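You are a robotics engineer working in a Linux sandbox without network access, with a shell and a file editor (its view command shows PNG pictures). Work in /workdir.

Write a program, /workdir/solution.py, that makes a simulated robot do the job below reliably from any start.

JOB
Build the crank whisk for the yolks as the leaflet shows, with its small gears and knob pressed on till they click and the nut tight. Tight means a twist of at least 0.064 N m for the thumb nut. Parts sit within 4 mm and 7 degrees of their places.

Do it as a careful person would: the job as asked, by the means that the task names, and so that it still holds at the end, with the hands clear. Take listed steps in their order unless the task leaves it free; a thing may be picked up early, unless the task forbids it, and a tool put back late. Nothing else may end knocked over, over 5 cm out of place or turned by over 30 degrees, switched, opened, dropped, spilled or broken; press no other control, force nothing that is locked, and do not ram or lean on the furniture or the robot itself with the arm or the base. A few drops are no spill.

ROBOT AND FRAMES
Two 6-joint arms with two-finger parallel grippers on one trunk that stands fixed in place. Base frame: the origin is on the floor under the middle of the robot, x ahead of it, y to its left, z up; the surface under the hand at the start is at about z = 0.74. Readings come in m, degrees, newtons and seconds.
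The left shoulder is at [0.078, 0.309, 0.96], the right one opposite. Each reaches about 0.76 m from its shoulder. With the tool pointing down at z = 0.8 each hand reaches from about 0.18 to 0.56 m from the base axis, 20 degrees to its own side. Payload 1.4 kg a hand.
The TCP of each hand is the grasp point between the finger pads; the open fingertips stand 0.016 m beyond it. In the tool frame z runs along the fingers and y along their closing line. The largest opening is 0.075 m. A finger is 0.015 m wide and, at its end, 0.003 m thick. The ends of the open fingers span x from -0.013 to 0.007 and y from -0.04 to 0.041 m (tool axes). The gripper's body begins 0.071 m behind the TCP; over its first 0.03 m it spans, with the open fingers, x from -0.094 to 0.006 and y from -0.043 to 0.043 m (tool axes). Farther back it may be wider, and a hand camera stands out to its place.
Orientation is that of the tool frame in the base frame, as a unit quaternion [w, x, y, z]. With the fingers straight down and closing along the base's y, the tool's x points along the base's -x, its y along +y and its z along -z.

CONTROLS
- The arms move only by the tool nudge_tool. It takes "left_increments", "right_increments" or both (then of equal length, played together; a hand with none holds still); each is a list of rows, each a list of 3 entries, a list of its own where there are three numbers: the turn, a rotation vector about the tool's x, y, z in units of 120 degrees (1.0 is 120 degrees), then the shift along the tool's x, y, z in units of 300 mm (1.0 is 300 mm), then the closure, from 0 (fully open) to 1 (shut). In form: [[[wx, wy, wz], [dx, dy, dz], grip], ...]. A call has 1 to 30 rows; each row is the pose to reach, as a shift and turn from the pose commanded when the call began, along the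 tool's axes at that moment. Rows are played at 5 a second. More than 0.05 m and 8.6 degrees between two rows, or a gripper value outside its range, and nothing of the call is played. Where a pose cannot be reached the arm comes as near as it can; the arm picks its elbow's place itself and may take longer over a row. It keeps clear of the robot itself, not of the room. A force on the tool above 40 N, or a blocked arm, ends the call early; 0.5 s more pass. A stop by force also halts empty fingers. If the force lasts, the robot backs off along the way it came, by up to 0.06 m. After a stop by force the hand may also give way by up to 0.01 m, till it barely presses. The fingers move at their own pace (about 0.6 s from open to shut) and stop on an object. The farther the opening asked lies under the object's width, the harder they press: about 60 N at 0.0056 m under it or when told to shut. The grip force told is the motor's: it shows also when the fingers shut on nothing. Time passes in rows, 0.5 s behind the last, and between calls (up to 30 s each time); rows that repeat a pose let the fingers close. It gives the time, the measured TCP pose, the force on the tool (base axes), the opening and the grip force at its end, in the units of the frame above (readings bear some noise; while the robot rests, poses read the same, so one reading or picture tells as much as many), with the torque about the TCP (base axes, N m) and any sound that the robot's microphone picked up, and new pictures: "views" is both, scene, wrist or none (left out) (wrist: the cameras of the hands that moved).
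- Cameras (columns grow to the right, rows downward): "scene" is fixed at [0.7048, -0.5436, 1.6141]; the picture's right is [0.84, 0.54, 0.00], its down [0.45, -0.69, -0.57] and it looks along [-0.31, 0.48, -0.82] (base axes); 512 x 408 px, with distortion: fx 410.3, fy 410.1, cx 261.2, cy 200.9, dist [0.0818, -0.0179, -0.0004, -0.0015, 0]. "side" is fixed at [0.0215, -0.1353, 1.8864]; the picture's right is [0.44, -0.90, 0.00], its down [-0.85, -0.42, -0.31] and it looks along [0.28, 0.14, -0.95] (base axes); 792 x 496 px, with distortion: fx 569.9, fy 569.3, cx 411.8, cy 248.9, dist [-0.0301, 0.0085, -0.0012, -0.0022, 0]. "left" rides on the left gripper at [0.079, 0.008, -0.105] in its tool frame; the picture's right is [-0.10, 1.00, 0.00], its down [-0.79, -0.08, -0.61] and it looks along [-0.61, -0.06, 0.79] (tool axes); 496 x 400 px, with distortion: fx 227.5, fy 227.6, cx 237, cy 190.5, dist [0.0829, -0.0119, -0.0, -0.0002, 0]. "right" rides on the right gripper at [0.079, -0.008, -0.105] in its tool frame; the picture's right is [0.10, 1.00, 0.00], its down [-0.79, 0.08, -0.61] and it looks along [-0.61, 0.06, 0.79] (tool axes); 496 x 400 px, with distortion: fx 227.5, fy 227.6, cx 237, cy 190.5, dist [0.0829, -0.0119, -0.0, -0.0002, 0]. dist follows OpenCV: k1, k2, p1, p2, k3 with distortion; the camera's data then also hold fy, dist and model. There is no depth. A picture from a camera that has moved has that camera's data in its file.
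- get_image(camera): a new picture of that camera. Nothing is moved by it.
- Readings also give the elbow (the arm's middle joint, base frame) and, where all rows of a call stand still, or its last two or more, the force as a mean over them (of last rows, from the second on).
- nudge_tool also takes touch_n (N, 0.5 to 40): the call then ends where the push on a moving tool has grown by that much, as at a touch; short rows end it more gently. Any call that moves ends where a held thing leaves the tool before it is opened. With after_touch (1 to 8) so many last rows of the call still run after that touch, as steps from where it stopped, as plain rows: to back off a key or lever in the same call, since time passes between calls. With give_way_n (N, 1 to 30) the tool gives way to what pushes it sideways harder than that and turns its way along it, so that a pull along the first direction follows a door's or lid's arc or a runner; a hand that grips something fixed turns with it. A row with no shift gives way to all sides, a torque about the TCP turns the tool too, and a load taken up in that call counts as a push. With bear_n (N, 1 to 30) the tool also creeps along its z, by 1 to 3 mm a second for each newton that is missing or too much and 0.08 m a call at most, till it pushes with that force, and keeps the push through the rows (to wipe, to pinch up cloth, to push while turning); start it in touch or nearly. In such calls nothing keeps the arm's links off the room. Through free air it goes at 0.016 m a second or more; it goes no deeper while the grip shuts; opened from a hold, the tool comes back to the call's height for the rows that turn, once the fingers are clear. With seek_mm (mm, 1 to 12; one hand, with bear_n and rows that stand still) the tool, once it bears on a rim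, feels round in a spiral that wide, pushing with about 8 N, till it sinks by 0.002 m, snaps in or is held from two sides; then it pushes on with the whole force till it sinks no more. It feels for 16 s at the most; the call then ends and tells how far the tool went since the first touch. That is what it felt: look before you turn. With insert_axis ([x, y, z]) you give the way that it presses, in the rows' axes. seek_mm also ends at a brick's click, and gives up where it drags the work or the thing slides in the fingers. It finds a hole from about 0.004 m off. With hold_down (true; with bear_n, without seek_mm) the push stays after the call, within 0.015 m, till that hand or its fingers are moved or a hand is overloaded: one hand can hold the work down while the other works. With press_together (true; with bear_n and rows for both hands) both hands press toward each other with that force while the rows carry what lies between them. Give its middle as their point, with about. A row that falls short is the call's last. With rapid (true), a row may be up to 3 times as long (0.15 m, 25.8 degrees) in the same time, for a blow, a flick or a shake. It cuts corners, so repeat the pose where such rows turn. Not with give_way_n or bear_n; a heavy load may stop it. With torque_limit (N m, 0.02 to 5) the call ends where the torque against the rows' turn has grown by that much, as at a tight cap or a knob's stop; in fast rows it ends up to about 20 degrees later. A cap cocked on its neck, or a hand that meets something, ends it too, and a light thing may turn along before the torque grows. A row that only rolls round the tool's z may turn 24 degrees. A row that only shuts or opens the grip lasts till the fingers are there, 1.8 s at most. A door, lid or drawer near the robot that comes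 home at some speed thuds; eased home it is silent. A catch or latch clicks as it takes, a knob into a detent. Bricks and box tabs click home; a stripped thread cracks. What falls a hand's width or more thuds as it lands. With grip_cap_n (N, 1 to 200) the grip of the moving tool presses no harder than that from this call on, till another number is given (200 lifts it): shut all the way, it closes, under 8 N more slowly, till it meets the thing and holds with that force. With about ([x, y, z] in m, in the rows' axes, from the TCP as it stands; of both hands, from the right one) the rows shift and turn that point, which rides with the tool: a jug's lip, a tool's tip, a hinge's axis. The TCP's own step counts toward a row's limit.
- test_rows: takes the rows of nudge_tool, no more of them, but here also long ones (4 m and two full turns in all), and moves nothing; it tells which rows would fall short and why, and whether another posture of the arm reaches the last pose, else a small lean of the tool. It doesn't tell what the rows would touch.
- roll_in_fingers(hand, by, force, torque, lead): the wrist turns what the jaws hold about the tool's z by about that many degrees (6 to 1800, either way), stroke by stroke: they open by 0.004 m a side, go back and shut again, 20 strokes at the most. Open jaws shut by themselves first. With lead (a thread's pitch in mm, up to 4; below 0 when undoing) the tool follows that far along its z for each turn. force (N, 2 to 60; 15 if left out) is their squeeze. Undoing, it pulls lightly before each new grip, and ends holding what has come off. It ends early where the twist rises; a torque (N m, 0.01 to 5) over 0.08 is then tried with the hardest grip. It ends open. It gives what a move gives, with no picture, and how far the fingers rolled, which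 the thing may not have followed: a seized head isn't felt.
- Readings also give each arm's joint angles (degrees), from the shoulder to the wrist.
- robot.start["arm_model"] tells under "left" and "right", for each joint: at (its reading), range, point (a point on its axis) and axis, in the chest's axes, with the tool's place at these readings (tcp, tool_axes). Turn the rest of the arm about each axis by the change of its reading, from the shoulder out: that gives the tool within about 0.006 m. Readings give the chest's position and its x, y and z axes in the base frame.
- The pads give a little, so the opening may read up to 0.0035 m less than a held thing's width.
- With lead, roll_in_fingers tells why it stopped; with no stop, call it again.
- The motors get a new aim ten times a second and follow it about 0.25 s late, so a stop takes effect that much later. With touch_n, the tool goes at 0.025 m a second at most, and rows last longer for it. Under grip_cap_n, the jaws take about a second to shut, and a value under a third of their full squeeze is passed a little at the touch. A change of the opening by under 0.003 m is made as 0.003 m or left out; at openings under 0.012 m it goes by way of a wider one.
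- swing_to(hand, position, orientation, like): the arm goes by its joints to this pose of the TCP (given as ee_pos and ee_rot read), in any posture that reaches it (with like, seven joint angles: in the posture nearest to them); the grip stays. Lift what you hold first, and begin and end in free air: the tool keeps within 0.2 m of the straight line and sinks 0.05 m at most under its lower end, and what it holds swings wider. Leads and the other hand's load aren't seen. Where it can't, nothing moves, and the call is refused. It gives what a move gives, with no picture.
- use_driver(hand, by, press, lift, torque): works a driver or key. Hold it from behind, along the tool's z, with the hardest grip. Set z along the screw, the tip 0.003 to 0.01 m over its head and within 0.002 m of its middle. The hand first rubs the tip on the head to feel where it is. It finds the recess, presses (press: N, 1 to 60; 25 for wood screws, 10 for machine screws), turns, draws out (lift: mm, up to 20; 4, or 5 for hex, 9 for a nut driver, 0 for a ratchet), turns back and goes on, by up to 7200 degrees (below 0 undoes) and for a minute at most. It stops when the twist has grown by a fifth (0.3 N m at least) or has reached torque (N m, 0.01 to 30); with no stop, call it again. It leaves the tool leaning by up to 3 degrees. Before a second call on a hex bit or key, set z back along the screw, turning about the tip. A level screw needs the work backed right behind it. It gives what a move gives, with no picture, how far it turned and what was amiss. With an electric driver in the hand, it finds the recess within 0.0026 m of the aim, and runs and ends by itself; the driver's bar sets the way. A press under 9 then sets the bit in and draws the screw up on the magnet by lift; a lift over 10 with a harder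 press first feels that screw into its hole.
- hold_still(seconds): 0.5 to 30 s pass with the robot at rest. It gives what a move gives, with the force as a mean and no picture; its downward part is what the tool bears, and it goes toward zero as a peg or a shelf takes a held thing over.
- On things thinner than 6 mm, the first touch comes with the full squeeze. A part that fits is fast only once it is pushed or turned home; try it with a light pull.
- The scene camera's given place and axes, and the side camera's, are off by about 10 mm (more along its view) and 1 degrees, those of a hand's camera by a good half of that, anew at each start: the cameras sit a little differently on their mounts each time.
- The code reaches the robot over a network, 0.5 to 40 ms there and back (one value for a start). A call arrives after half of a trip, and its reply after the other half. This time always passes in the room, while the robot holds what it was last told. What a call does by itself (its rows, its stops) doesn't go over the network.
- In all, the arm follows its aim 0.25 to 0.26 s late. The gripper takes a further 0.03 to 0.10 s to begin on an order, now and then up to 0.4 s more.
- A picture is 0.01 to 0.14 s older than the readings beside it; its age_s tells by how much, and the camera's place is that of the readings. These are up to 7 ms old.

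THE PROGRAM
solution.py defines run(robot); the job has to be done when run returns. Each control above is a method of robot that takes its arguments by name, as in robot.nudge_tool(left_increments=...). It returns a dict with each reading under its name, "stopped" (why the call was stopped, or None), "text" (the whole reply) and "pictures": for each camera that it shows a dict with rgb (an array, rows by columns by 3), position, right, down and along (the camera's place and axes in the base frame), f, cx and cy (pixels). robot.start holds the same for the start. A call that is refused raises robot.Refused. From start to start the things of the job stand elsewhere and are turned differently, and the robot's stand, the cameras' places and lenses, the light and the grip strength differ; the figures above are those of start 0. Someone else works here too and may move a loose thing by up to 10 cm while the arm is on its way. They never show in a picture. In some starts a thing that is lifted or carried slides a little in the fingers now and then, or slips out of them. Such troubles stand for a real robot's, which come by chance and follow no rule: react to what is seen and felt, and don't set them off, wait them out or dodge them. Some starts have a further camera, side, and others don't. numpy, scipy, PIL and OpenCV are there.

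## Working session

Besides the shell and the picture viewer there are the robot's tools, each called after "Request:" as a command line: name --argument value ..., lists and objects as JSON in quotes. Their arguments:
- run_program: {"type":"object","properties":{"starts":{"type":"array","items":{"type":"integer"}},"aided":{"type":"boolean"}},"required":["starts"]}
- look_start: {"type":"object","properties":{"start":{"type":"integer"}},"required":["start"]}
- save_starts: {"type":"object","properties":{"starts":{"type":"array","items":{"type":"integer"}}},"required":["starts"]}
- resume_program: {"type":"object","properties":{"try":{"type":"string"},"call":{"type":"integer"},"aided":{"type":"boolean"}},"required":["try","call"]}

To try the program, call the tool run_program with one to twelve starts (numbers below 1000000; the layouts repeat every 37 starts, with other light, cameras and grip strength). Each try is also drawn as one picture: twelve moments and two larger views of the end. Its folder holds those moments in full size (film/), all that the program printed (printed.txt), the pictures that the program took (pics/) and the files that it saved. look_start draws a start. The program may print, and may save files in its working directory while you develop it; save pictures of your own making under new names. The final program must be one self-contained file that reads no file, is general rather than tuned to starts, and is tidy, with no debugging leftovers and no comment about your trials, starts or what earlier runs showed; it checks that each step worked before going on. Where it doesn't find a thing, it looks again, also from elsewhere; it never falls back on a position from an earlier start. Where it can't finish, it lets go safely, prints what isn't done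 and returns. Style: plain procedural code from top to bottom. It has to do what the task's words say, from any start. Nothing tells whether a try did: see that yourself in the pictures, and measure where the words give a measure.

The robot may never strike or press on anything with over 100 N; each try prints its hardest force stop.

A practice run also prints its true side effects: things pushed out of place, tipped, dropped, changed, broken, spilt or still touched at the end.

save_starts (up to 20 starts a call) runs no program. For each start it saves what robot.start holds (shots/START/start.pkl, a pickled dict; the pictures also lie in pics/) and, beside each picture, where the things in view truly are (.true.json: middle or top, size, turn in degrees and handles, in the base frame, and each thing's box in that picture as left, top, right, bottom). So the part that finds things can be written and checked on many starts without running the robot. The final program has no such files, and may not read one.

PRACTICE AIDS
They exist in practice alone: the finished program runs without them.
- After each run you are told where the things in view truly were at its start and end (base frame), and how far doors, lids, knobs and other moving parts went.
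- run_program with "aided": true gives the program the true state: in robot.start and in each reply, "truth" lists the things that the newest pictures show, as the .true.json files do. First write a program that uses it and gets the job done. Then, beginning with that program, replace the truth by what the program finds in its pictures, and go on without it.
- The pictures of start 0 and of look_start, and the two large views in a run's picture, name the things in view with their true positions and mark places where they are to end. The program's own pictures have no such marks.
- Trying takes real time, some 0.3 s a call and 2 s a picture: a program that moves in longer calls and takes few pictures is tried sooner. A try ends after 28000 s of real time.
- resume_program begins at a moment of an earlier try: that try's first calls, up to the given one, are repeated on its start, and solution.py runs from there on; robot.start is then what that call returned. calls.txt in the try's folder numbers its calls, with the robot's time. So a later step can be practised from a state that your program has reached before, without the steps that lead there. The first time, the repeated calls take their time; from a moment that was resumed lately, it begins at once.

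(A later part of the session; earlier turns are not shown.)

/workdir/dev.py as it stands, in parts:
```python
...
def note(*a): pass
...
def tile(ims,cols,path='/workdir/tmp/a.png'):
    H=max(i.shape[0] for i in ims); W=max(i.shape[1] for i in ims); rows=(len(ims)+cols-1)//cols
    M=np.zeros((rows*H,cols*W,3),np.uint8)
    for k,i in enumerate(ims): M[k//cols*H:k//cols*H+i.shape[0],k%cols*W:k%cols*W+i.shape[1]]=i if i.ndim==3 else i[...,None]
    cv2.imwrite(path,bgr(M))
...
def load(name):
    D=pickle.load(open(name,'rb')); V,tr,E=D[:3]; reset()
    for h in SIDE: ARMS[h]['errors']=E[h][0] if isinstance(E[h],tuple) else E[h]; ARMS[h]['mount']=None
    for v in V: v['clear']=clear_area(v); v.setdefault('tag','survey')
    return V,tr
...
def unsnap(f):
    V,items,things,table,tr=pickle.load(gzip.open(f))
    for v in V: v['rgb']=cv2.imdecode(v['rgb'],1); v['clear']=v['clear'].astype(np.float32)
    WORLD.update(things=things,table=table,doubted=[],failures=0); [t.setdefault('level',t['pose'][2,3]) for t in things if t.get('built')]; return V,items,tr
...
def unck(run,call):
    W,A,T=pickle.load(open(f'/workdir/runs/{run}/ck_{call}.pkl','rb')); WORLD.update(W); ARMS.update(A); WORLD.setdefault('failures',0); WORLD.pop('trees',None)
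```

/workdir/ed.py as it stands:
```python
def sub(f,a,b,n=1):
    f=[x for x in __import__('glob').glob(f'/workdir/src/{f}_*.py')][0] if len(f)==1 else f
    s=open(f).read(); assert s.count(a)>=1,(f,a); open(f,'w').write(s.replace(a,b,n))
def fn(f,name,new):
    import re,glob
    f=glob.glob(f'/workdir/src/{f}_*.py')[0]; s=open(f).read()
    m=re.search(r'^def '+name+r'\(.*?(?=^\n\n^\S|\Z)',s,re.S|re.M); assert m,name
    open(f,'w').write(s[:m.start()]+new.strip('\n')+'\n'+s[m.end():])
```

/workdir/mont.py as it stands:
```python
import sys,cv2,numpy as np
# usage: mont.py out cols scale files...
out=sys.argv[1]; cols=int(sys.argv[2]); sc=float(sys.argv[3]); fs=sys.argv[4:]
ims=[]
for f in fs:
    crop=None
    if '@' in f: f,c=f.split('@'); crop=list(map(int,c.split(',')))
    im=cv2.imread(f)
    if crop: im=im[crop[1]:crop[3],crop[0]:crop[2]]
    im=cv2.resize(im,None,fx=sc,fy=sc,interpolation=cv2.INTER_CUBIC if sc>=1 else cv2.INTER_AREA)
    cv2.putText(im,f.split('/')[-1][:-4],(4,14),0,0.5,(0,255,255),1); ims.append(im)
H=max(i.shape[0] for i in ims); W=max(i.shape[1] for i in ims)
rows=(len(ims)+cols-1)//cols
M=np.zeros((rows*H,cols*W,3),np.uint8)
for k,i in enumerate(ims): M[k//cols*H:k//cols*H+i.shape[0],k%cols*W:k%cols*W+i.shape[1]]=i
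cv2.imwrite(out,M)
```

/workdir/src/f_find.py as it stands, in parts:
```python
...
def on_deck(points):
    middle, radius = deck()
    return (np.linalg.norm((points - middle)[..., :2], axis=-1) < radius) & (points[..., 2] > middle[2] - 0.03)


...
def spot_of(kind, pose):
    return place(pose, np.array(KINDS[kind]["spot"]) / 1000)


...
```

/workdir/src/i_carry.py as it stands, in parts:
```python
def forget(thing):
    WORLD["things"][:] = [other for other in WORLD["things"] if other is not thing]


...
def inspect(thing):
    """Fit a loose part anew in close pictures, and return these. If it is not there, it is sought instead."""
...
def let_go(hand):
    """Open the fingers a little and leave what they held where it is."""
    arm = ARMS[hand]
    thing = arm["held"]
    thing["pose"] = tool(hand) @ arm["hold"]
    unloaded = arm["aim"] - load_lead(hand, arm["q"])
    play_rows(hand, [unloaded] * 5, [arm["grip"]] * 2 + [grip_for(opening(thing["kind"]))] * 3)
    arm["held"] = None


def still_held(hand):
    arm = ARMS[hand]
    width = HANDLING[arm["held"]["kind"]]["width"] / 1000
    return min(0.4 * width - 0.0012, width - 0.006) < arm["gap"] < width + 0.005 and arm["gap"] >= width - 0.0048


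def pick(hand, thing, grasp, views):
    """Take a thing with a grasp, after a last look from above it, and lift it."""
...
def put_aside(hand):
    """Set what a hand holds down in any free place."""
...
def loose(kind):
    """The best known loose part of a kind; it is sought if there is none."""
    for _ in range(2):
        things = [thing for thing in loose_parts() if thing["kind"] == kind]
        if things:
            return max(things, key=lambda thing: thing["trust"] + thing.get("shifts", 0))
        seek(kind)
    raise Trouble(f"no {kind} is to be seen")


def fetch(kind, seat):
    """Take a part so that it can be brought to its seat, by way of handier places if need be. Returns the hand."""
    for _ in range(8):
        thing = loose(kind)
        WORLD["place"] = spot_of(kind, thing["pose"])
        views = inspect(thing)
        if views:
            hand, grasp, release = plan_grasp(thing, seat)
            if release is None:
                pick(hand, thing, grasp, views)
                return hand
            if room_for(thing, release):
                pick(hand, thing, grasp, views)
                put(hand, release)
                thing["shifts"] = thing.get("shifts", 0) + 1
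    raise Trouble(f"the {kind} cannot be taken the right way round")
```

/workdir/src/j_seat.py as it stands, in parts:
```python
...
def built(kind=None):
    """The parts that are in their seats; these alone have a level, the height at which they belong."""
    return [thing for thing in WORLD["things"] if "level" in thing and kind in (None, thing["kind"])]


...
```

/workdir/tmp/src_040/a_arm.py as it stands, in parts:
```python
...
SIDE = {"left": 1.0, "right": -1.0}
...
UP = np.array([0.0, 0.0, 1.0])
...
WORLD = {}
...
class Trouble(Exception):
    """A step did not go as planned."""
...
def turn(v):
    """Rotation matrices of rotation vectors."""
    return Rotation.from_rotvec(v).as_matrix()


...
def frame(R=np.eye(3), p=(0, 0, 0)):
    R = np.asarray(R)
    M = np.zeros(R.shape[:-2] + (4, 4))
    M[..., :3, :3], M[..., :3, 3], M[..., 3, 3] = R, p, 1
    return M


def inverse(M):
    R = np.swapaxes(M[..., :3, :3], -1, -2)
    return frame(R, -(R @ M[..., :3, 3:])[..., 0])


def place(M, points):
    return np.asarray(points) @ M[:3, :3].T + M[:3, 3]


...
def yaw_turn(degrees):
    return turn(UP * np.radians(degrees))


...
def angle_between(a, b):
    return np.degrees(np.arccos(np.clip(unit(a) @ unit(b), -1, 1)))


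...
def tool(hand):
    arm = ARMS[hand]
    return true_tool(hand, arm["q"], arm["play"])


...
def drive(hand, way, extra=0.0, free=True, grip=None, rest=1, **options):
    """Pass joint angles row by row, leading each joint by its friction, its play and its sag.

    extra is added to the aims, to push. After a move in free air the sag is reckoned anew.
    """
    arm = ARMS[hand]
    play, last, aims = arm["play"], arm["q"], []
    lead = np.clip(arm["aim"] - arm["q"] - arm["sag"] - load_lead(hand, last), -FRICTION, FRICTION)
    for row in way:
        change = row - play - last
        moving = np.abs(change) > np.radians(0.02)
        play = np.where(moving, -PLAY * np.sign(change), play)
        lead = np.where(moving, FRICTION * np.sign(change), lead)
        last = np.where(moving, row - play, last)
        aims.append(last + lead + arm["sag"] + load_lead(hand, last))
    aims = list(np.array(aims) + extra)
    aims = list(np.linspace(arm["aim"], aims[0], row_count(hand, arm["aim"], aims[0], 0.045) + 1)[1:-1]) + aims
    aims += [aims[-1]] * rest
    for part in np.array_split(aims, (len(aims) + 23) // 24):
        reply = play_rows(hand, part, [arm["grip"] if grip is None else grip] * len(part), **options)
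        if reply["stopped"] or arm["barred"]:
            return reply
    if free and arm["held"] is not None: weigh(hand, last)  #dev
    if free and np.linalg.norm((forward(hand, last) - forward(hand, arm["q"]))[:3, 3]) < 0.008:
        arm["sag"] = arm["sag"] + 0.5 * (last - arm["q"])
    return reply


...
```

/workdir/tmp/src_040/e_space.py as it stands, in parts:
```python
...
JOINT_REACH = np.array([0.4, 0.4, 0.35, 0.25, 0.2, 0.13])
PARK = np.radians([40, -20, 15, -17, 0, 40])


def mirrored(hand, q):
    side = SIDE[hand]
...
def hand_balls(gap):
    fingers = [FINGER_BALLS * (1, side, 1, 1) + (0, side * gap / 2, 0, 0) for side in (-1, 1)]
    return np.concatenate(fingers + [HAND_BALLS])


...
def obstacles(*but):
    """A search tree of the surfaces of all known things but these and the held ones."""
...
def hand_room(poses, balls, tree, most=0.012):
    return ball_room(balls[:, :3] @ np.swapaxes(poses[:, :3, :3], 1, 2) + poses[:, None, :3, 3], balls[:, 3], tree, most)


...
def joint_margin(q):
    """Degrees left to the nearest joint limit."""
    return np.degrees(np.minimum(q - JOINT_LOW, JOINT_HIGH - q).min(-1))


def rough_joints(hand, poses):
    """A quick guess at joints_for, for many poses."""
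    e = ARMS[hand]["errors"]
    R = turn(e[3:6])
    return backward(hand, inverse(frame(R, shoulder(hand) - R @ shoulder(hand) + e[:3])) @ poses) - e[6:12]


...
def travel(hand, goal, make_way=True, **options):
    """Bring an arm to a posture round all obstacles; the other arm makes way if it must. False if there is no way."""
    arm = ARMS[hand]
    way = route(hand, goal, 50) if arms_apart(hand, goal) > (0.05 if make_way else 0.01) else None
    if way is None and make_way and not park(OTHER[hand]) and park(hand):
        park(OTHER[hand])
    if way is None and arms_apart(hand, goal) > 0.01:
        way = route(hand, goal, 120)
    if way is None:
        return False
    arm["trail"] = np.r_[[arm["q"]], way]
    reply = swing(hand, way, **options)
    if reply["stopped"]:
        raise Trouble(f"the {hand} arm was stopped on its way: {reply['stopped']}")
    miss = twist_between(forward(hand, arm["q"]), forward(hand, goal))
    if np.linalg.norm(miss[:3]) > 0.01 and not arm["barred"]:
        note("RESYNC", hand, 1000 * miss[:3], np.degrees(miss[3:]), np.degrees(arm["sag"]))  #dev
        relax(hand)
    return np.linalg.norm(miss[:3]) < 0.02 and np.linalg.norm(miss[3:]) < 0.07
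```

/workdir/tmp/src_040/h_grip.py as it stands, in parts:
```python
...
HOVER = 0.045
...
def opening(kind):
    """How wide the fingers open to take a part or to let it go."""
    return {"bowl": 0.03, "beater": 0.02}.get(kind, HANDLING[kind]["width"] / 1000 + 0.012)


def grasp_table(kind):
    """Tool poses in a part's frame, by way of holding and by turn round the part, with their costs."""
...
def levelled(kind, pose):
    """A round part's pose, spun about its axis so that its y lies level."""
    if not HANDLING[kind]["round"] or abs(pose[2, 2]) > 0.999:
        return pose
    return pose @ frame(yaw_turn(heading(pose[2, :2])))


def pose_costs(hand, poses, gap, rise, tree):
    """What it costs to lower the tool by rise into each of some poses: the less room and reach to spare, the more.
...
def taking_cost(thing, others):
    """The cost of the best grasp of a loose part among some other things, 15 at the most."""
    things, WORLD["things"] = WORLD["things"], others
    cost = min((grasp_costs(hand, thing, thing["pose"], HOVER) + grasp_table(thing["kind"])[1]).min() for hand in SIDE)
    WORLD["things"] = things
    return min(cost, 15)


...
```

```bash
cd /workdir; grep -n "knob" runs/040_start77/log.txt | head -3 | cut -c1-100; W=190 ./L 040_start77 1250 | grep -v "hold \|base " | head -70; cat tmp/ev1.txt
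```

```text
211:[1125 315s] CHECKPOINT before knob
276:[1538 329s] inspect knob [1.06, 1.16] trust 1.165 moved [ 1.9  -0.82 -0.28] tilt 81.048
277:[1538 332s] plan knob right direct 19.152 cost 11.831 lean 66 take 14.986 own 3.757 stage
== 040_start77
[1255 319s] grip nut [0.71 0.63 -1.18] 23.5
[1259 319s] turn 912 -25 118 0.01 -5.3 None 
[1263 319s] turn 1056 119 203 0.03 -5.5 None 
[1274 319s] grip nut [0.07 0.12 1.23] 23.5
[1278 319s] turn 1140 -25 119 0.05 -3.9 None 
[1282 319s] turn 1284 119 203 0.04 -4.1 None 
[1299 319s] grip nut [0.14 -0.2 0.01] 23.8
[1303 319s] turn 1368 -25 119 0.04 -5.8 None 
[1307 320s] turn 1512 119 203 0.05 -6.0 None 
[1322 320s] grip nut [0.06 -0.8 1.7 ] 23.2
[1326 320s] turn 1596 -25 119 0.08 -5.0 None 
[1330 320s] turn 1740 119 203 0.02 -5.0 None 
[1345 320s] grip nut [-0.1 -0.49 0.22] 23.5
[1349 320s] turn 1824 -25 119 0.05 -6.7 None 
[1353 320s] turn 1968 119 203 0.0 -6.7 None 
[1370 320s] grip nut [-0.26 -0.68 -0.27] 23.8
[1374 320s] turn 2052 -25 52 0.01 -8.2 None 
[1378 320s] > nudge stopped in row 18 (left hand): the torque grew by the amount asked; the commanded pose is now the measured one
[1378 320s] turn 2130 53 69 0.01 -6.8 stopped in row 18 (left hand): the torque grew by the amount asked; the commanded pose is now the measured one 
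[1384 320s] tighten 69.085 69.253 -0.035 0.169 
[1390 320s] tighten 69.685 69.284 -0.005 0.169 
[1396 320s] tighten 70.285 69.329 0.052 0.169 
[1402 320s] tighten 70.885 69.791 0.062 0.169 
[1408 320s] tighten 71.485 70.016 0.077 0.169 
[1414 320s] tighten 72.085 70.589 0.087 0.169 
[1420 320s] tighten 72.685 71.157 0.083 0.169 
[1426 320s] tighten 73.285 72.08 0.095 0.169 
[1432 320s] tighten 73.885 72.312 0.09 0.169 
[1438 320s] tighten 74.485 73.127 0.098 0.169 
[1444 320s] tighten 75.085 73.455 0.095 0.169 
[1450 320s] tighten 75.685 74.488 0.115 0.169 
[1456 320s] tighten 76.285 74.903 0.09 0.169 
[1462 320s] tighten 76.885 75.518 0.087 0.169 
[1468 320s] tighten 77.485 76.322 0.11 0.169 
[1474 320s] > nudge stopped in row 9 (left hand): the torque grew by the amount asked; the commanded pose is now the measured one
[1474 320s] turn 2153 76 82 -0.03 -6.7 stopped in row 9 (left hand): the torque grew by the amount asked; the commanded pose is now the measured one 
[1480 320s] tighten 81.622 81.824 -0.013 0.169 
[1486 320s] tighten 82.222 81.86 0.003 0.169 
[1492 320s] tighten 82.822 82.088 0.062 0.169 
[1498 320s] tighten 83.422 82.314 0.113 0.169 
[1504 320s] tighten 84.022 82.361 0.143 0.169 
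[1510 320s] tighten 84.622 82.572 0.185 0.169 
[1512 320s] screwed 2159.555 -0.02 
[1523 323s] sight nut 1.098 [-1.11 24.91 67.95]
[1530 328s] crank twist 0.928 [('beating', 149.0), ('gear li', 147.0), ('gear co', 146.0), ('crank a', 93.0), ('thumb n', 22.0)]
[1538 329s] inspect knob [1.06, 1.16] trust 1.165 moved [1.9 -0.82 -0.28] tilt 81.048
[1538 332s] plan knob right direct 19.152 cost 11.831 lean 66 take 14.986 own 3.757 stage
[1543 333s] RESYNC right [0.61 -2.39 12.27] [-0.29 -0.95 -0.22] [0.26 -0.6 1.09 -0.93 -0.15 -0.12]
[1545 333s] in sight 1.0
[1545 333s] hover knob 0.261 [-3.54 -0.01 -1.28]
[1545 333s] TROUBLE the knob is no longer where it was ['attempt', 'fit_part', 'place_part', 'fetch', 'pick']
[1558 338s] crank twist 0.448 [('beating', 149.0), ('gear li', 147.0), ('gear co', 146.0), ('crank a', 93.0), ('thumb n', 22.0)]
[1568 339s] inspect knob [1.31, 1.31] trust 1.31 moved [-2.14 0.09 0.19] tilt 80.58
[1568 342s] plan knob right direct 11.351 cost 9.103 lean 66 take 7.18 own 3.757 stage
[1574 343s] in sight 1.0
[1574 343s] hover knob 1.283 [4.86 -0.16 1.58]
[1578 343s] held up at 0.008 [2.62 -0.82 19.01]
[1578 343s] TROUBLE something is in the way to the knob ['attempt', 'fit_part', 'place_part', 'fetch', 'pick']
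[1593 348s] crank twist 1.993 [('beating', 149.0), ('gear li', 147.0), ('gear co', 146.0), ('crank a', 93.0), ('thumb n', 22.0)]
[1601 348s] inspect knob [1.35, 1.35] trust 1.353 moved [1.33 1.37 -0.01] tilt 80.543
[1601 351s] plan knob right direct 10.165 cost 8.417 lean 66 take 6.0 own 3.757 stage
[1605 352s] in sight 1.0
[1605 352s] hover knob 1.317 [5.87 -2.4 2.26]
[1607 352s] held up at 0.025 [2.92 0.16 35.28]
[1607 352s] TROUBLE something is in the way to the knob ['attempt', 'fit_part', 'place_part', 'fetch', 'pick']
[1618 356s] crank twist 0.623 [('beating', 149.0), ('gear li', 147.0), ('gear co', 146.0), ('crank a', 93.0), ('thumb n', 22.0)]
[1620 356s] > nudge stopped in row 9 (right hand): the arm was blocked; the commanded pose is now the measured one
[1620 356s] TROUBLE the right arm was stopped on its way: stopped in row 9 (right hand): the arm was blocked; the commanded pose is now the measured one ['attempt', 'fit_part', 'place_part',
[1629 361s] crank twist 0.454 [('beating', 149.0), ('gear li', 147.0), ('gear co', 146.0), ('crank a', 93.0), ('thumb n', 22.0)]
029_start17 118s [ 0.2  -0.43  0.79] leaflet e=[ -0. -13.   0.] dtilt=72(0) dyaw=0 s=0.00
    [b.00 b1.44] [l1.33] [d1.22] [s1.60 s1.53] [n1.25] [k1.55] [c1.75] [b1.60 b.60 c1.41 b1.65]
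```

```bash
cd /workdir; W=190 ./L 040_start77 1629 | grep -v "hold \|base " | head -40; awk '$1>1500' runs/040_start77/mass.txt | head; python3 - <<'EOF'
import pickle,numpy as np,glob
for f in sorted(glob.glob('/workdir/runs/040_start*/ck_*.pkl')):
    W,A,T=pickle.load(open(f,'rb'))
    for h in A:
        s=np.degrees(A[h]['sag'])
        if np.abs(s).max()>0.9: print(f[13:],h,s.round(2))
EOF
```

```text
== 040_start77
[1629 361s] crank twist 0.454 [('beating', 149.0), ('gear li', 147.0), ('gear co', 146.0), ('crank a', 93.0), ('thumb n', 22.0)]
[1637 362s] inspect knob [1.42, 1.43] trust 1.429 moved [-1.73 -0.78 -0.12] tilt 80.937
[1637 365s] plan knob right direct 22.637 cost 13.282 lean 66 take 18.468 own 3.757 stage
[1643 365s] in sight 1.0
[1643 365s] hover knob 1.277 [6.91 -1.51 2.45]
[1661 366s] held up at 0 [3.21 -1.24 13.2 ]
[1661 366s] TROUBLE the fingers do not get round the knob ['attempt', 'fit_part', 'place_part', 'fetch', 'pick']
[1672 370s] crank twist 0.435 [('beating', 149.0), ('gear li', 147.0), ('gear co', 146.0), ('crank a', 93.0), ('thumb n', 22.0)]
[1680 371s] inspect knob [0.56, 0.67] trust 0.667 moved [3.41 -0.09 0.2 ] tilt 80.855
[1689 372s] seek 0.17 [] {'knob': ['k0.94']}
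[1697 373s] inspect knob [1.48, 1.48] trust 1.476 moved [-0.61 -0.03 0.31] tilt 80.199
[1697 374s] plan knob right direct 10.274 cost 10.274 lean 54 take 6.076 own 3.697 
[1701 374s] in sight 1.0
[1701 374s] hover knob 1.361 [3.54 -0.28 1.37]
[1716 374s] gripped knob gap 23.2 51.8 off [1.84 -0.71 3.65]
[1728 379s] room [46.99 44. ] [12.] 0.442
[1740 379s] CHECKPOINT over knob
[1748 383s] change [0.48 -0.1 -0.02 -0.24 -0.35 -0.06]
[1766 383s] sink 1.0 11.654 [2.39 2.64]
[1768 383s] sink 1.423 1.423 [-2.43 -3.09]
[1774 386s] insert error [0.39 2.38 0.24 0. ]
[1778 386s] > nudge stopped in row 9 (right hand): the arm was blocked; the commanded pose is now the measured one
[1791 387s] RESYNC right [-6.59 5.85 -12.53] [2.67 0.53 -0.37] [0.09 -0.12 0.18 -1.46 -0.43 0.02]
[1795 390s] sight knob 1.648 [57.75 0.04 5.97]
[1812 390s] press 8 [-2.07 -0.29 -2.91]
[1814 390s] press 13 [-3.15 -0.52 -4.5 ]
[1816 390s] > nudge heard: snap
[1816 390s] press 17 [-4.71 -0.34 -6.34]
[1828 395s] sight knob 1.678 [58.07 -0.29 3.95]
[1828 395s] check knob True [0.3 0.65 0.87 0. ]
[1828 395s] CHECKPOINT before end
[1835 399s] crank twist 3.543 [('beating', 149.0), ('gear li', 146.0), ('gear co', 145.0), ('crank a', 95.0), ('thumb n', 22.0)]
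[1844 400s] push left -0.107 0.0
[1855 404s] crank twist 1.544 [('beating', 149.0), ('gear li', 146.0), ('gear co', 145.0), ('crank a', 92.0), ('thumb n', 22.0)]
[1868 408s] cover twist -0.513 1.569 [('beating', 149.0), ('gear li', 146.0), ('gear co', 145.0), ('crank a', 92.0), ('thumb n', 22.0)]
[1887 415s] lid twist -2.035 0.882 [('beating', 149.0), ('gear li', 146.0), ('gear co', 145.0), ('crank a', 92.0), ('thumb n', 22.0)]
[1898 416s] push left -2.016 0.0
[1917 422s] lid twist 0.289 0.865 [('beating', 149.0), ('gear li', 147.0), ('gear co', 146.0), ('crank a', 94.0), ('thumb n', 23.0)]
[1925 422s] JUDGE ('beate', 21, -17, 56, -59, 1) ('beate', -21, -16, 56, -12, 0) ('lid', -26, 1, 117, -2, 0) ('gear', 1, 25, 119, 58, 0) ('cover', 1, -1, 110, -3, 0) ('arm', 16, 5, 138, -55,
1718 knob 0.161 0.013 [-0.11 -3.2   5.88 -3.26  0.17  0.09] [ 0.04 -1.13  0.51 -0.69  0.18 -0.3 ]
1724 knob 0.065 0.013 [ 0.56  2.42 -3.27  1.69 -1.39  0.72] [-0.01 -2.72  3.45 -2.32  0.26 -0.25]
1730 knob 0.082 0.012 [ 0.36  2.11 -2.63  1.24 -1.07  0.95] [-0.01 -2.72  3.45 -2.32  0.26 -0.25]
1732 knob 0.082 0.012 [ 0.33  2.32 -3.36  1.49 -1.16  0.79] [-0.01 -2.72  3.45 -2.32  0.26 -0.25]
1734 knob 0.072 0.012 [ 0.14  1.09 -1.23  0.7  -0.59  0.69] [ 0.15 -1.56  1.77 -1.57 -0.31  0.14]
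1736 knob 0.061 0.012 [ 0.05  0.81 -0.87  0.55 -0.1   0.23] [ 0.22 -1.02  1.16 -1.23 -0.61  0.49]
1738 knob 0.036 0.012 [-0.08  0.62 -0.83  0.68 -0.03  0.23] [ 0.25 -0.62  0.72 -0.95 -0.66  0.6 ]
1742 knob 0.048 0.012 [-0.05 -0.05 -0.06  0.11 -0.04 -0.03] [ 0.21 -0.31  0.31 -0.61 -0.67  0.72]
1744 knob 0.081 0.012 [ 0.06 -0.21  0.89 -0.64 -0.12  0.01] [ 0.18 -0.33  0.28 -0.55 -0.69  0.7 ]
1746 knob 0.076 0.012 [ 0.01 -0.06  0.17 -0.17 -0.19  0.02] [ 0.21 -0.44  0.72 -0.87 -0.75  0.71]
/040_start75/ck_1887.pkl left [ 0.1  -0.54  1.02 -0.47 -0.    0.04]
/040_start77/ck_271.pkl left [-0.01  0.03  0.4  -0.96  0.05 -0.4 ]
/040_start78/ck_792.pkl left [-0.64 -0.28 -1.2   1.54 -0.09 -1.24]
/040_start91/ck_298.pkl left [ 0.12  1.06 -0.33 -0.47 -0.24 -0.34]
/040_start91/ck_442.pkl left [ 0.36  0.73  0.32 -2.36  0.01 -1.21]
/040_start91/ck_488.pkl left [ 0.11  0.63  0.29 -1.14 -0.06 -0.25]
/040_start91/ck_583.pkl left [ 0.03  0.36  0.59 -0.92  0.25 -0.01]
/040_start93/ck_1322.pkl right [-0.12  0.37 -0.91  0.55  0.26 -0.02]
/040_start95/ck_702.pkl right [ 0.19 -0.48  1.19 -0.95  0.21 -0.35]
/040_start95/ck_750.pkl right [ 0.12 -0.47  1.   -0.64  0.18 -0.24]
```

```bash
cd /workdir; python3 - <<'EOF'
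from ed import *
sub('a','''[:3, 3]) < 0.008:
        arm["sag"]''','''[:3, 3]) < 0.01:
        arm["sag"]''')
sub('e','''    arm["trail"] = np.r_[[arm["q"]], way]
''','''    arm["trail"] = np.r_[[arm["q"]], way]
    if arm["q"][2] < STRETCHED:
        arm["sag"] = np.zeros(6)
''')
sub('e','''PARK = np.radians([40, -20, 15, -17, 0, 40])
''','''PARK = np.radians([40, -20, 15, -17, 0, 40])
# Beyond this angle of the elbow, what is learnt about an arm's sag holds nowhere else.
STRETCHED = np.radians(-50)
''')
EOF
./build.sh src/zdev.py; echo "040_start78 534" > ck.txt; sleep 420; cat tmp/ev1.txt
```

```text
2965 solution.py
029_start17 118s [ 0.2  -0.43  0.79] leaflet e=[ -0. -13.   0.] dtilt=72(0) dyaw=0 s=0.00
    [b.00 b1.44] [l1.33] [d1.22] [s1.60 s1.53] [n1.25] [k1.55] [c1.75] [b1.60 b.60 c1.41 b1.65]
040_start74 159s [ 0.16 -0.54  0.68] 
    [b.54 b1.36] [l1.22] [d1.26] [s1.22 s1.19] [n1.23] [k1.38] [c1.64] [b.53 c1.34 b1.03 b.00 b.96 b.00 b.64 b.00 b.00]
040_start93 104s [ 0.3  -0.48  0.74] 
    [b1.48] [l1.18] [d1.27] [s1.21 s1.28] [n.00 n1.10] [k1.29] [c1.67] [b.00 c1.29 b1.46 b1.12]
029_start24 104s [ 0.3  -0.54  0.68] 
    [b.00 b1.39] [l1.30] [d1.20] [s1.07 s1.53] [n1.34] [k1.38] [c1.45] [b1.46 b1.31 c1.47]
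030_start19 118s [ 0.3  -0.49  0.73] 
    [b.00 b1.44] [l1.34] [d1.25] [s1.49 s1.38] [n1.20] [k1.35] [c1.69] [b.61 c1.41 b1.38 b1.04]
040_start78 118s [ 0.2  -0.53  0.69] 
    [b.00 b1.30] [l1.34] [d1.06] [s1.52 s1.59] [n1.17] [k1.46] [c1.53] [b1.79 b.00 c1.46 b1.47]
038_start58 126s [ 0.2  -0.43  0.79] 
    [b.00 b1.44] [l1.31] [d1.23] [s1.47 s1.45] [n1.31] [k1.49] [c1.66] [b1.74 b.00 c1.09 b1.17]
040_start95 157s [ 0.21 -0.43  0.79] crank e=[ -7. -50.  -2.] dtilt=1(27) dyaw=-164 s=0.96
    [b1.43] [l1.30] [d1.27] [s1.19 s1.58] [n1.25] [k1.45] [c1.55] [b1.42 b1.69 c.00 b.58 c.96 b.92 c.00 b.00 c.00 b.00 c.00 b.52 c.00 b.00 c.52 b.00 c.00]
040_start77 109s [ 0.35 -0.49  0.73] beater e=[-4. -1.  5.] dtilt=8(94) dyaw=0 s=1.45
    [b1.25] [l1.27] [d1.44] [s1.39 s1.58] [n1.28] [k1.29] [c1.49] [b.63 c1.43 b1.45 b1.00 b1.22]
```

```bash
cd /workdir; grep -n "crank" runs/040_start95/log.txt | grep -v "twist\|base" | cut -c1-170 | head -12; cat tmp/ev1.txt | tail -2
```

```text
197:[1029 353s] CHECKPOINT before crank
198:[1035 355s] inspect crank [1.26, 1.26] trust 1.26 moved [0.26 0.24 0.13] tilt 27.01
199:[1035 356s] plan crank left direct 3.207 cost 3.207 lean -30 take 0.821 own 1.693 
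201:[1043 356s] hover crank 1.507 [0.1  0.06 0.21]
202:[1054 356s] gripped crank gap 29.0 54.9 off [ 0.24  0.03 -0.04]
204:[1062 360s]   hold crank 1.129 [ 0.76  0.71  0.13  0.92 -0.29  1.11]
206:[1068 360s] CHECKPOINT over crank
208:[1072 363s]   hold crank 1.145 [-0.6  -0.24 -0.33 -1.21  0.77 -0.4 ]
211:[1080 366s]   hold crank 1.218 [-0.05 -1.    0.07  2.38 -0.93  0.52]
214:[1088 370s]   hold crank 1.257 [ 0.55 -0.31 -0.13  1.27 -0.52  0.38]
218:[1112 373s]   hold crank 1.398 [ 0.3   0.07 -0.37 -1.58  1.22 -0.48]
221:[1124 376s] sight crank 1.271 [-0.73 25.49 52.09]
040_start77 109s [ 0.35 -0.49  0.73] beater e=[-4. -1.  5.] dtilt=8(94) dyaw=0 s=1.45
    [b1.25] [l1.27] [d1.44] [s1.39 s1.58] [n1.28] [k1.29] [c1.49] [b.63 c1.43 b1.45 b1.00 b1.22]
```

Request:
resume_program --try "040_start78" --call 540 --aided true

```text
start 78: the program ran to its end; ended at 1393 s after 417 calls; force stops 0; side effects: none; picture: runs/041_start78/film.png
truly, at the start (base frame, m): beating bowl middle [0.436, 0.098, 0.784], turned -75.0 degrees; wire beater middle [0.541, 0.296, 0.765], turned -163.0 degrees; wire beater middle [0.237, 0.436, 0.755], turned 160.0 degrees; gear lid middle [0.538, 0.434, 0.789], turned -172.0 degrees; drive gear middle [0.52, -0.377, 0.766], turned 177.0 degrees; gear cover middle [0.503, -0.076, 0.767], turned 90.0 degrees; crank arm middle [0.258, 0.076, 0.75], turned 18.0 degrees; small gear middle [0.242, -0.269, 0.758], turned 79.0 degrees; small gear middle [0.414, -0.256, 0.758], turned -148.0 degrees; thumb nut middle [0.306, -0.312, 0.753], turned 88.0 degrees; crank knob middle [0.252, -0.053, 0.762], turned -121.0 degrees; gear board middle [0.388, -0.171, 0.745], turned -92.0 degrees; beater board middle [0.442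, 0.355, 0.753], turned -84.0 degrees
truly, at the end (base frame, m): beating bowl middle [0.408, 0.103, 0.784], turned -178.0 degrees; wire beater middle [0.389, 0.082, 0.762], turned -104.0 degrees; wire beater middle [0.387, 0.12, 0.797], turned 9.0 degrees; gear lid middle [0.538, 0.434, 0.789], turned -172.0 degrees; drive gear middle [0.52, -0.377, 0.766], turned 177.0 degrees; gear cover middle [0.503, -0.076, 0.767], turned 90.0 degrees; crank arm middle [0.258, 0.076, 0.75], turned 18.0 degrees; small gear middle [0.242, -0.269, 0.758], turned 79.0 degrees; small gear middle [0.414, -0.256, 0.758], turned -148.0 degrees; thumb nut middle [0.306, -0.312, 0.753], turned 88.0 degrees; crank knob middle [0.292, -0.118, 0.762], turned 45.0 degrees; beater board middle [0.442, 0.355, 0.753], turned -84.0 degrees; gear board middle [0.388, -0.171, 0.745], turned -92.0 degrees
Not done: no way to take the beater
Not done: not fitted: beater, lid, small gear, small gear, drive gear, cover, crank, nut, knob
```

```bash
cd /workdir; W=200 ./L 041_start78 | head -40; ls runs/041_start78/*.jpg
```

```text
== 041_start78
[534 1s] restored 040_start78 534
[540 2s] base bowl 1.104 [-0.58 0.55 0.49] [[0.0, -0.0, -0.0], [0.0, -0.1, 0.3]]
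[540 3s] hold beater 0.346 [-12.95 -1.31 22.21 -38.39 -15.47 -14.3 ]
[542 4s] base bowl 1.105 [0.01 -0.11 -0.01] [[0.0, -0.0, 0.0], [0.1, -0.0, 0.2]]
[542 4s] hold beater 0.598 [-34.01 -1.68 24.3 -37.22 -23.72 -17.86]
[542 4s] room [29.5 31.34] [11.61] 0.486
[550 5s] CHECKPOINT over beater
[554 6s] base bowl 1.208 [-0.11 0.3 -0.43] [[-0.3, 0.4, 0.5], [0.1, -0.2, 0.3]]
[554 6s] hold beater -0.086 [0.11 -0.25 -2.67 -0.1 0.9 -1.69]
[554 6s] change [-0.87 1.7 1.47 0.4 1.51 1.54]
[558 7s] base bowl 1.198 [-0.14 -0.67 0.44] [[-0.6, 0.4, 0.3], [0.2, 0.4, 0.2]]
[558 7s] hold beater -0.129 [-0.06 2.32 0.07 -2.07 0.29 0.24]
[558 7s] change [2.36 1.31 0.16 0.67 -1.27 1.11]
[564 8s] base bowl 1.208 [0.05 0.42 -0.46] [[-0.1, 0.2, 0.4], [0.1, 0.0, 0.3]]
[564 9s] hold beater -0.124 [0.74 1.82 -2.07 -1.77 1.52 0.97]
[564 9s] change [1. 2.15 0.6 1.95 -1.26 1.39]
[584 9s] sink -1.0 -2.394 [-1.82 0.13]
[590 10s] base bowl 1.097 [0.26 0.24 -0.48] [[0.5, 0.1, 0.4], [-0.0, 0.0, 0.2]]
[590 10s] hold beater -0.159 [7.16 -2.8 -5.1 0.04 3.68 -1.36]
[590 10s] insert error [12.73 -11.22 4.49 0. ]
[602 12s] base bowl 1.18 [0.28 0.17 0.53] [[-0.9, -0.2, 0.5], [-0.3, -0.8, 1.2]]
[602 12s] sight beater 0.089 [31.8 -24.25 -3.75]
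[608 13s] base bowl 1.087 [1.04 -0.03 0.03] [[-0.0, -0.2, -0.5], [0.0, -0.1, 0.2]]
[608 13s] sight beater -0.085 [30.97 -23.08 -4.13]
[618 15s] base bowl 1.119 [-0.48 -0.84 0.28] [[-0.6, 0.7, 0.9], [-0.2, -0.3, 0.2]]
[618 15s] sight beater -0.019 [31.93 -24.07 -6.26]
[618 15s] TROUBLE the beater is gone from its seat ['attempt', 'fit_part', 'seen_seated']
[628 16s] inspect crank [1.22, 1.23] trust 1.225 moved [0.32 -0.05 -0.01] tilt 0.042
[636 17s] inspect beater [1.64] trust 1.641 moved [-0.53 1.58 -0.05] tilt 105.265
[636 19s] plan beater left direct 6.978 cost 6.978 lean 72 take 2.697 own 3.262 
[640 19s] in sight 1.0
[640 20s] hover beater 1.287 [-1.31 1.38 -0.64]
[659 20s] gripped beater gap 4.7 60.0 off [-0.22 -0.67 0.26]
[669 22s] base bowl 1.091 [-0.38 0.02 0.19] [[-0.4, -0.1, -0.1], [-0.4, 1.3, -0.5]]
[669 22s] hold beater 1.524 [-1.28 0.52 3.51 0.63 -0.45 0.14]
[669 22s] room [21.28 21.94] [3.12] 1.192
[679 22s] CHECKPOINT over beater
[683 23s] base bowl 0.969 [-0.43 0.94 -0.37] [[-0.1, 0.1, -0.0], [-0.0, 0.1, 0.3]]
[683 24s] hold beater 1.243 [0.01 -0.67 -0.48 0.42 -0.38 -0.22]
runs/041_start78/s0540_seatbeater.jpg
runs/041_start78/s0542_seatbeater.jpg
runs/041_start78/s0554_seatbeater.jpg
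runs/041_start78/s0558_seatbeater.jpg
runs/041_start78/s0564_seatbeater.jpg
runs/041_start78/s0590_seatbeater.jpg
runs/041_start78/s0602_checkbeater.jpg
runs/041_start78/s0608_checkbeater.jpg
runs/041_start78/s0618_checkbeater.jpg
runs/041_start78/s0628_inspectcrank.jpg
runs/041_start78/s0636_inspectbeater.jpg
runs/041_start78/s0640_hoverbeater.jpg
runs/041_start78/s0669_seatbeater.jpg
runs/041_start78/s0683_seatbeater.jpg
runs/041_start78/s0709_seatbeater.jpg
runs/041_start78/s0725_checkbeater.jpg
runs/041_start78/s0801_deckbeater.jpg
runs/041_start78/s0813_inspectbeater.jpg
runs/041_start78/s0821_inspectcrank.jpg
runs/041_start78/s0827_inspectbeater.jpg
runs/041_start78/s0835_inspectbeater.jpg
runs/041_start78/s0845_inspectbeater.jpg
runs/041_start78/s0859_inspectbeater.jpg
runs/041_start78/s0869_inspectcrank.jpg
runs/041_start78/s0881_inspectbeater.jpg
runs/041_start78/s0891_inspectbeater.jpg
runs/041_start78/s0901_inspectbeater.jpg
runs/041_start78/s0911_inspectcrank.jpg
runs/041_start78/s0917_inspectbeater.jpg
runs/041_start78/s0925_inspectbeater.jpg
runs/041_start78/s0933_inspectbeater.jpg
runs/041_start78/s0941_inspectbeater.jpg
```

```bash
cd /workdir; W=200 ./L 041_start78 725 | head -24; python3 mont.py tmp/a.png 1 1 runs/041_start78/s0801_deckbeater.jpg runs/041_start78/s0813_inspectbeater.jpg
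```

```text
== 041_start78
[725 27s] base bowl 1.143 [0.44 -0.21 -0.75] [[-0.6, 0.0, -0.1], [-0.1, -1.0, 0.9]]
[725 27s] sight beater 1.206 [21.06 -16.1 6.27]
[725 27s] check beater True [0.12 -0.73 3.11 0. ]
[725 27s] CHECKPOINT before beater
[789 73s] seek 2 ['beater'] {'beater': ['b0.00', 'b0.00', 'b0.00', 'b0.00', 'b0.00', 'b0.00', 'b0.00', 'b0.00', 'b0.00']}
[801 75s] base bowl 1.131 [-1.17 -0.88 -0.3 ] [[0.4, 0.3, -0.4], [0.1, -0.4, -1.0], [0.1, 0.0, -0.6], [-0.5, 0.4, 0.9]]
[801 112s] search whisk beater [1.48 1.45 0.36 1.52 1.54 0.34 0.34 0.43 0.43 0.34 0.23 0.1 ] 12
[813 112s] inspect beater [1.52] trust 1.524 moved [1.71 -0.63 -0.63] tilt 105.994
[813 116s] TROUBLE no way to take the beater ['attempt', 'fit_part', 'place_part', 'fetch', 'plan_grasp']
[821 116s] inspect crank [1.39] trust 1.392 moved [-0.07 -0.39 0. ] tilt 0.018
[827 119s] inspect beater [1.14, 1.39] trust 1.395 moved [-0.84 1. -0.21] tilt 105.747
[827 122s] TROUBLE no way to take the beater ['attempt', 'fit_part', 'place_part', 'fetch', 'plan_grasp']
[835 124s] inspect beater [1.24, 1.12] trust 1.245 moved [-2.13 -1.54 1.23] tilt 105.369
[835 128s] TROUBLE no way to take the beater ['attempt', 'fit_part', 'place_part', 'fetch', 'plan_grasp']
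[845 128s] inspect beater [1.31] trust 1.313 moved [1.34 0.05 -0.9 ] tilt 105.348
[845 132s] TROUBLE no way to take the beater ['attempt', 'fit_part', 'place_part', 'fetch', 'plan_grasp']
[859 134s] inspect beater [1.19, 1.4] trust 1.402 moved [-0.11 3.83 -1.99] tilt 104.717
[859 137s] TROUBLE no way to take the beater ['attempt', 'fit_part', 'place_part', 'fetch', 'plan_grasp']
[864 138s] BARRED right [69. 27. 17. -60. 7. 58.] 0.008 0.147 right hand would fall short: row 6, 7, 8, 9 (row 6: the arm would meet the robot's body; short by 0.008 m and 1.0 degrees; no clear postur
[869 138s] inspect crank [1.29, 1.29] trust 1.29 moved [0.09 1.54 -0.02] tilt 0.019
[881 140s] inspect beater [1.27, 1.71] trust 1.706 moved [0.68 -2.66 0.36] tilt 104.798
[881 144s] TROUBLE no way to take the beater ['attempt', 'fit_part', 'place_part', 'fetch', 'plan_grasp']
[891 145s] inspect beater [1.13, 1.41] trust 1.41 moved [-0.72 -0.36 1.96] tilt 105.913
```

View /workdir/tmp/a.png

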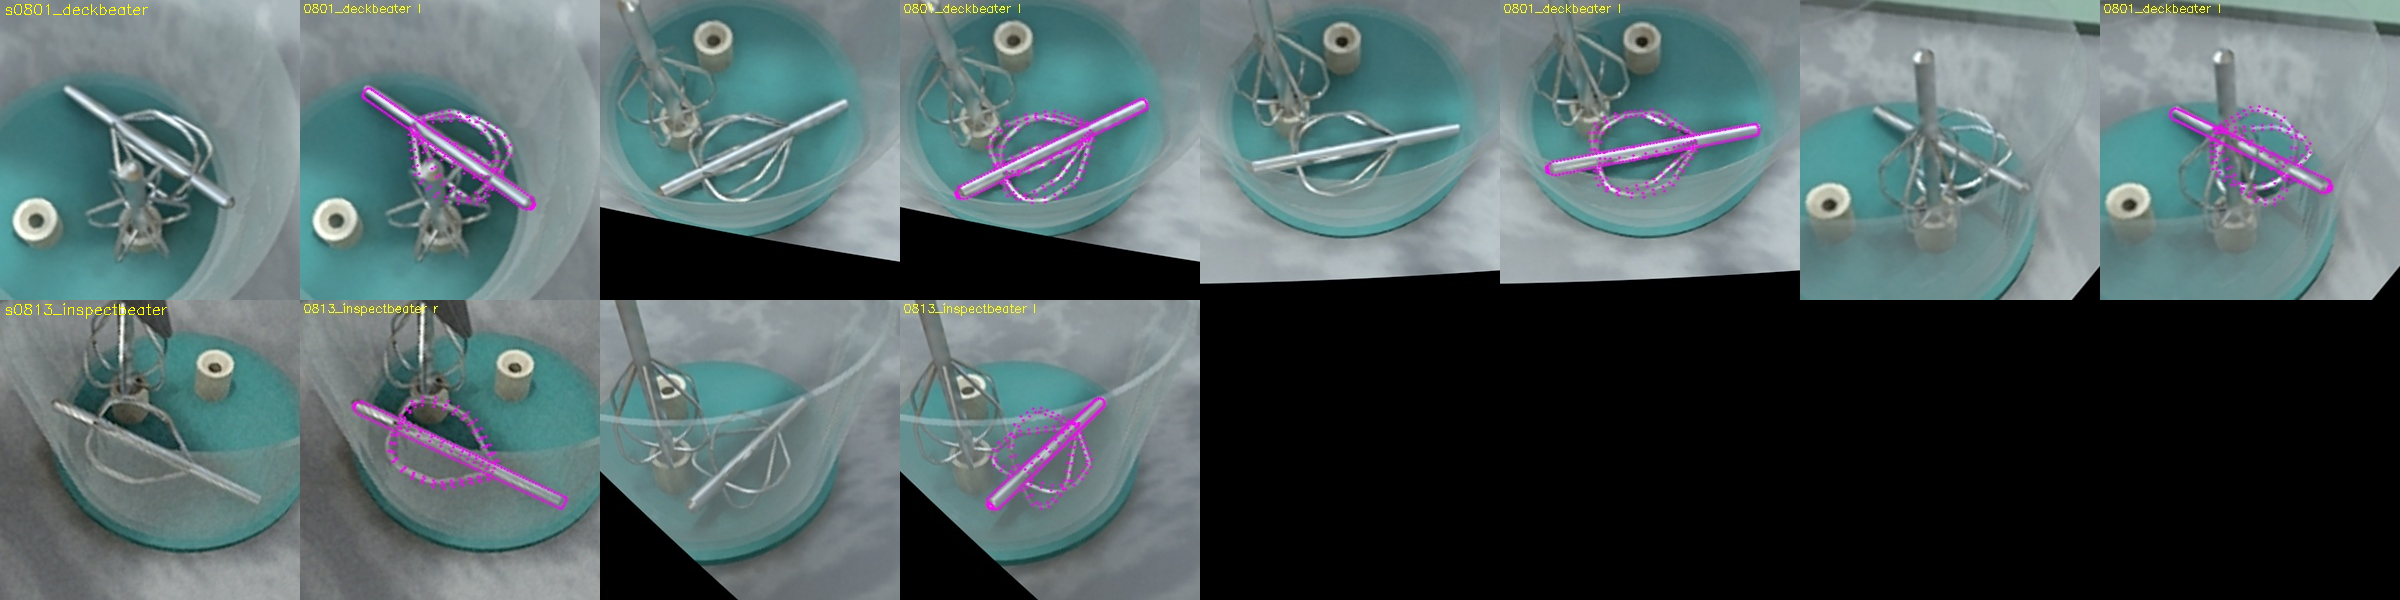

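```bash
cd /workdir; cat > t6.py <<'EOF'
from dev import *
unck('041_start78',725)
V,items,tr=unsnap('runs/041_start78/s0813_inspectbeater.pgz')
b=[t for t in WORLD['things'] if t['kind']=='beater' and 'level' not in t][0]
bowl=built('bowl')[0]; print(place(inverse(bowl['pose'])@b['pose'],[[0,0,0],[0,0,.0976]])*1000)
st=built('beater')[0]
grasps,own=grasp_table('beater'); P=levelled('beater',b['pose'])@grasps
for but in ((b,),(b,st)):
  tree=obstacles(*but)
  for gap in (.02,.012):
    ok=np.isfinite(own)&(P[...,2,2]<-.3)
    Q=P[ok]; room=hand_room(Q,hand_balls(gap),tree,.01)
    for lo,hi in((0,.03),(.06,.1)):
      z=place(inverse(b['pose']),Q[:,:3,3]+Q[:,:3,2]*.01)[:,2]; m=(z>lo-.01)&(z<hi)
      k=np.flatnonzero(m)[np.argsort(-room[m])[:3]]
      print(len(but),gap,lo,1000*room[k],[angle_between(Q[i,:3,2],-UP).round() for i in k],[[joint_margin(rough_joints(h,Q[i][None]))[0].round() for h in SIDE] for i in k])
EOF
python3 t6.py
```

```text
[[ 54.73  -8.52  34.7 ]
 [-19.35  49.05   7.8 ]]
1 0.02 0 [-1.   -1.01 -1.02] [np.float64(27.0), np.float64(20.0), np.float64(10.0)] [[np.float64(47.0), np.float64(-19.0)], [np.float64(-61.0), np.float64(-19.0)], [np.float64(-64.0), np.float64(17.0)]]
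1 0.02 0.06 [-1.01 -1.01 -1.01] [np.float64(34.0), np.float64(47.0), np.float64(47.0)] [[np.float64(-65.0), np.float64(-8.0)], [np.float64(33.0), np.float64(-36.0)], [np.float64(31.0), np.float64(23.0)]]
1 0.012 0 [-1.   -1.01 -1.01] [np.float64(27.0), np.float64(65.0), np.float64(20.0)] [[np.float64(47.0), np.float64(-19.0)], [np.float64(-41.0), np.float64(33.0)], [np.float64(-61.0), np.float64(-19.0)]]
1 0.012 0.06 [-1.   -1.   -1.01] [np.float64(40.0), np.float64(40.0), np.float64(34.0)] [[np.float64(3.0), np.float64(32.0)], [np.float64(-8.0), np.float64(-33.0)], [np.float64(-65.0), np.float64(-8.0)]]
2 0.02 0 [ 0.39 -0.51 -0.89] [np.float64(45.0), np.float64(41.0), np.float64(45.0)] [[np.float64(-50.0), np.float64(-27.0)], [np.float64(-57.0), np.float64(-18.0)], [np.float64(-50.0), np.float64(-26.0)]]
2 0.02 0.06 [ 0.13 -0.69 -1.01] [np.float64(14.0), np.float64(14.0), np.float64(34.0)] [[np.float64(-61.0), np.float64(-11.0)], [np.float64(-61.0), np.float64(-10.0)], [np.float64(-65.0), np.float64(-8.0)]]
2 0.012 0 [2.19 1.66 0.8 ] [np.float64(45.0), np.float64(41.0), np.float64(39.0)] [[np.float64(-50.0), np.float64(-27.0)], [np.float64(-57.0), np.float64(-18.0)], [np.float64(-51.0), np.float64(-25.0)]]
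2 0.012 0.06 [ 1.33 -0.5  -0.62] [np.float64(14.0), np.float64(14.0), np.float64(10.0)] [[np.float64(-61.0), np.float64(-11.0)], [np.float64(-61.0), np.float64(-10.0)], [np.float64(-62.0), np.float64(-9.0)]]
```

```bash
cd /workdir; python3 - <<'EOF'
from ed import *
sub('j','''    thing = arm["held"]
    thing["pose"] = tool(hand) @ arm["hold"]
    distance =''','''    thing = arm["held"]
    if not still_held(hand):
        raise Trouble(f"the {thing['kind']} has slipped out of the fingers")
    thing["pose"] = tool(hand) @ arm["hold"]
    distance =''')
sub('i','''            return max(things, key=lambda thing: thing["trust"] + thing.get("shifts", 0))''','''            return max(things, key=lambda thing: thing["trust"] + thing.get("shifts", 0) + 5 * on_deck(spot_of(kind, thing["pose"])))''')
sub('i','''def fetch(kind, seat):''','''def fish_out(beater, views):
    """Take a beater whose shank is hemmed in by one of its wires, and lay it down elsewhere. False if there is no need or no way."""
    if taking_cost(beater, WORLD["things"]) < (8 if on_deck(spot_of("beater", beater["pose"])) else 15):
        return False
    leans = np.array([(180 * flip, pitch, roll) for flip in (0, 1) for pitch in range(-40, 41, 10) for roll in range(-30, 31, 10)])
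    inward = frame(turn([0, -np.pi / 2, 0]), (0.0187, 0, 0.039)) @ frame(Rotation.from_euler("ZYX", leans, degrees=True).as_matrix())
    grasps = np.concatenate([frame(yaw_turn(30 + 60 * k)) @ inward @ frame(p=(0.001, 0, -0.0093)) for k in range(6)])
    poses, awkward = beater["pose"] @ grasps, np.tile(((leans[:, 1:] / (40, 25)) ** 2).sum(1), 6)
    costs = {hand: pose_costs(hand, poses, opening("beater"), 2 * HOVER, obstacles(beater)) + awkward + 50 * (poses[:, 2, 2] > -0.6)
             for hand in SIDE}
    hand = min(SIDE, key=lambda side: costs[side].min())
    note("fish", hand, costs[hand].min(), leans[costs[hand].argmin() % len(leans)], poses[costs[hand].argmin(), :3, 2])  #dev
    if costs[hand].min() > 25:
        return False
    pick(hand, beater, grasps[costs[hand].argmin()], views)
    put_aside(hand)
    return True


def fetch(kind, seat):''')
sub('i','''        views = inspect(thing)
        if views:
            hand, grasp, release''','''        views = inspect(thing)
        if views and not (kind == "beater" and fish_out(thing, views)):
            hand, grasp, release''')
EOF
cat > t6.py <<'EOF'
from dev import *
unck('041_start78',725)
V,items,tr=unsnap('runs/041_start78/s0813_inspectbeater.pgz')
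b=[t for t in WORLD['things'] if t['kind']=='beater' and 'level' not in t][0]
import dev
dev.note=print; dev.pick=lambda h,t,g,v: print('pick',h,(g*1000).round()); dev.put_aside=lambda h:None
print(fish_out(b,V))
forget(built('beater')[0]); print(fish_out(b,V))
print(np.degrees(np.arcsin((b['pose'][:3,:3]@np.array([yaw_turn(30+60*k)[:,0] for k in range(6)]).T)[2])))
EOF
python3 t6.py
```

```text
fish left inf [  0 -40 -30] [-0.17  0.28  0.94]
False
fish left 1.723231816272621 [180 -30 -20] [ 0.09 -0.23 -0.97]
pick left [[ 433.  213.  876.  -24.]
 [-250.  962. -111.   10.]
 [-866. -171.  470.   34.]
 [   0.    0.    0. 1000.]]
True
[-57.71  -1.51  54.98  57.71   1.51 -54.98]
```

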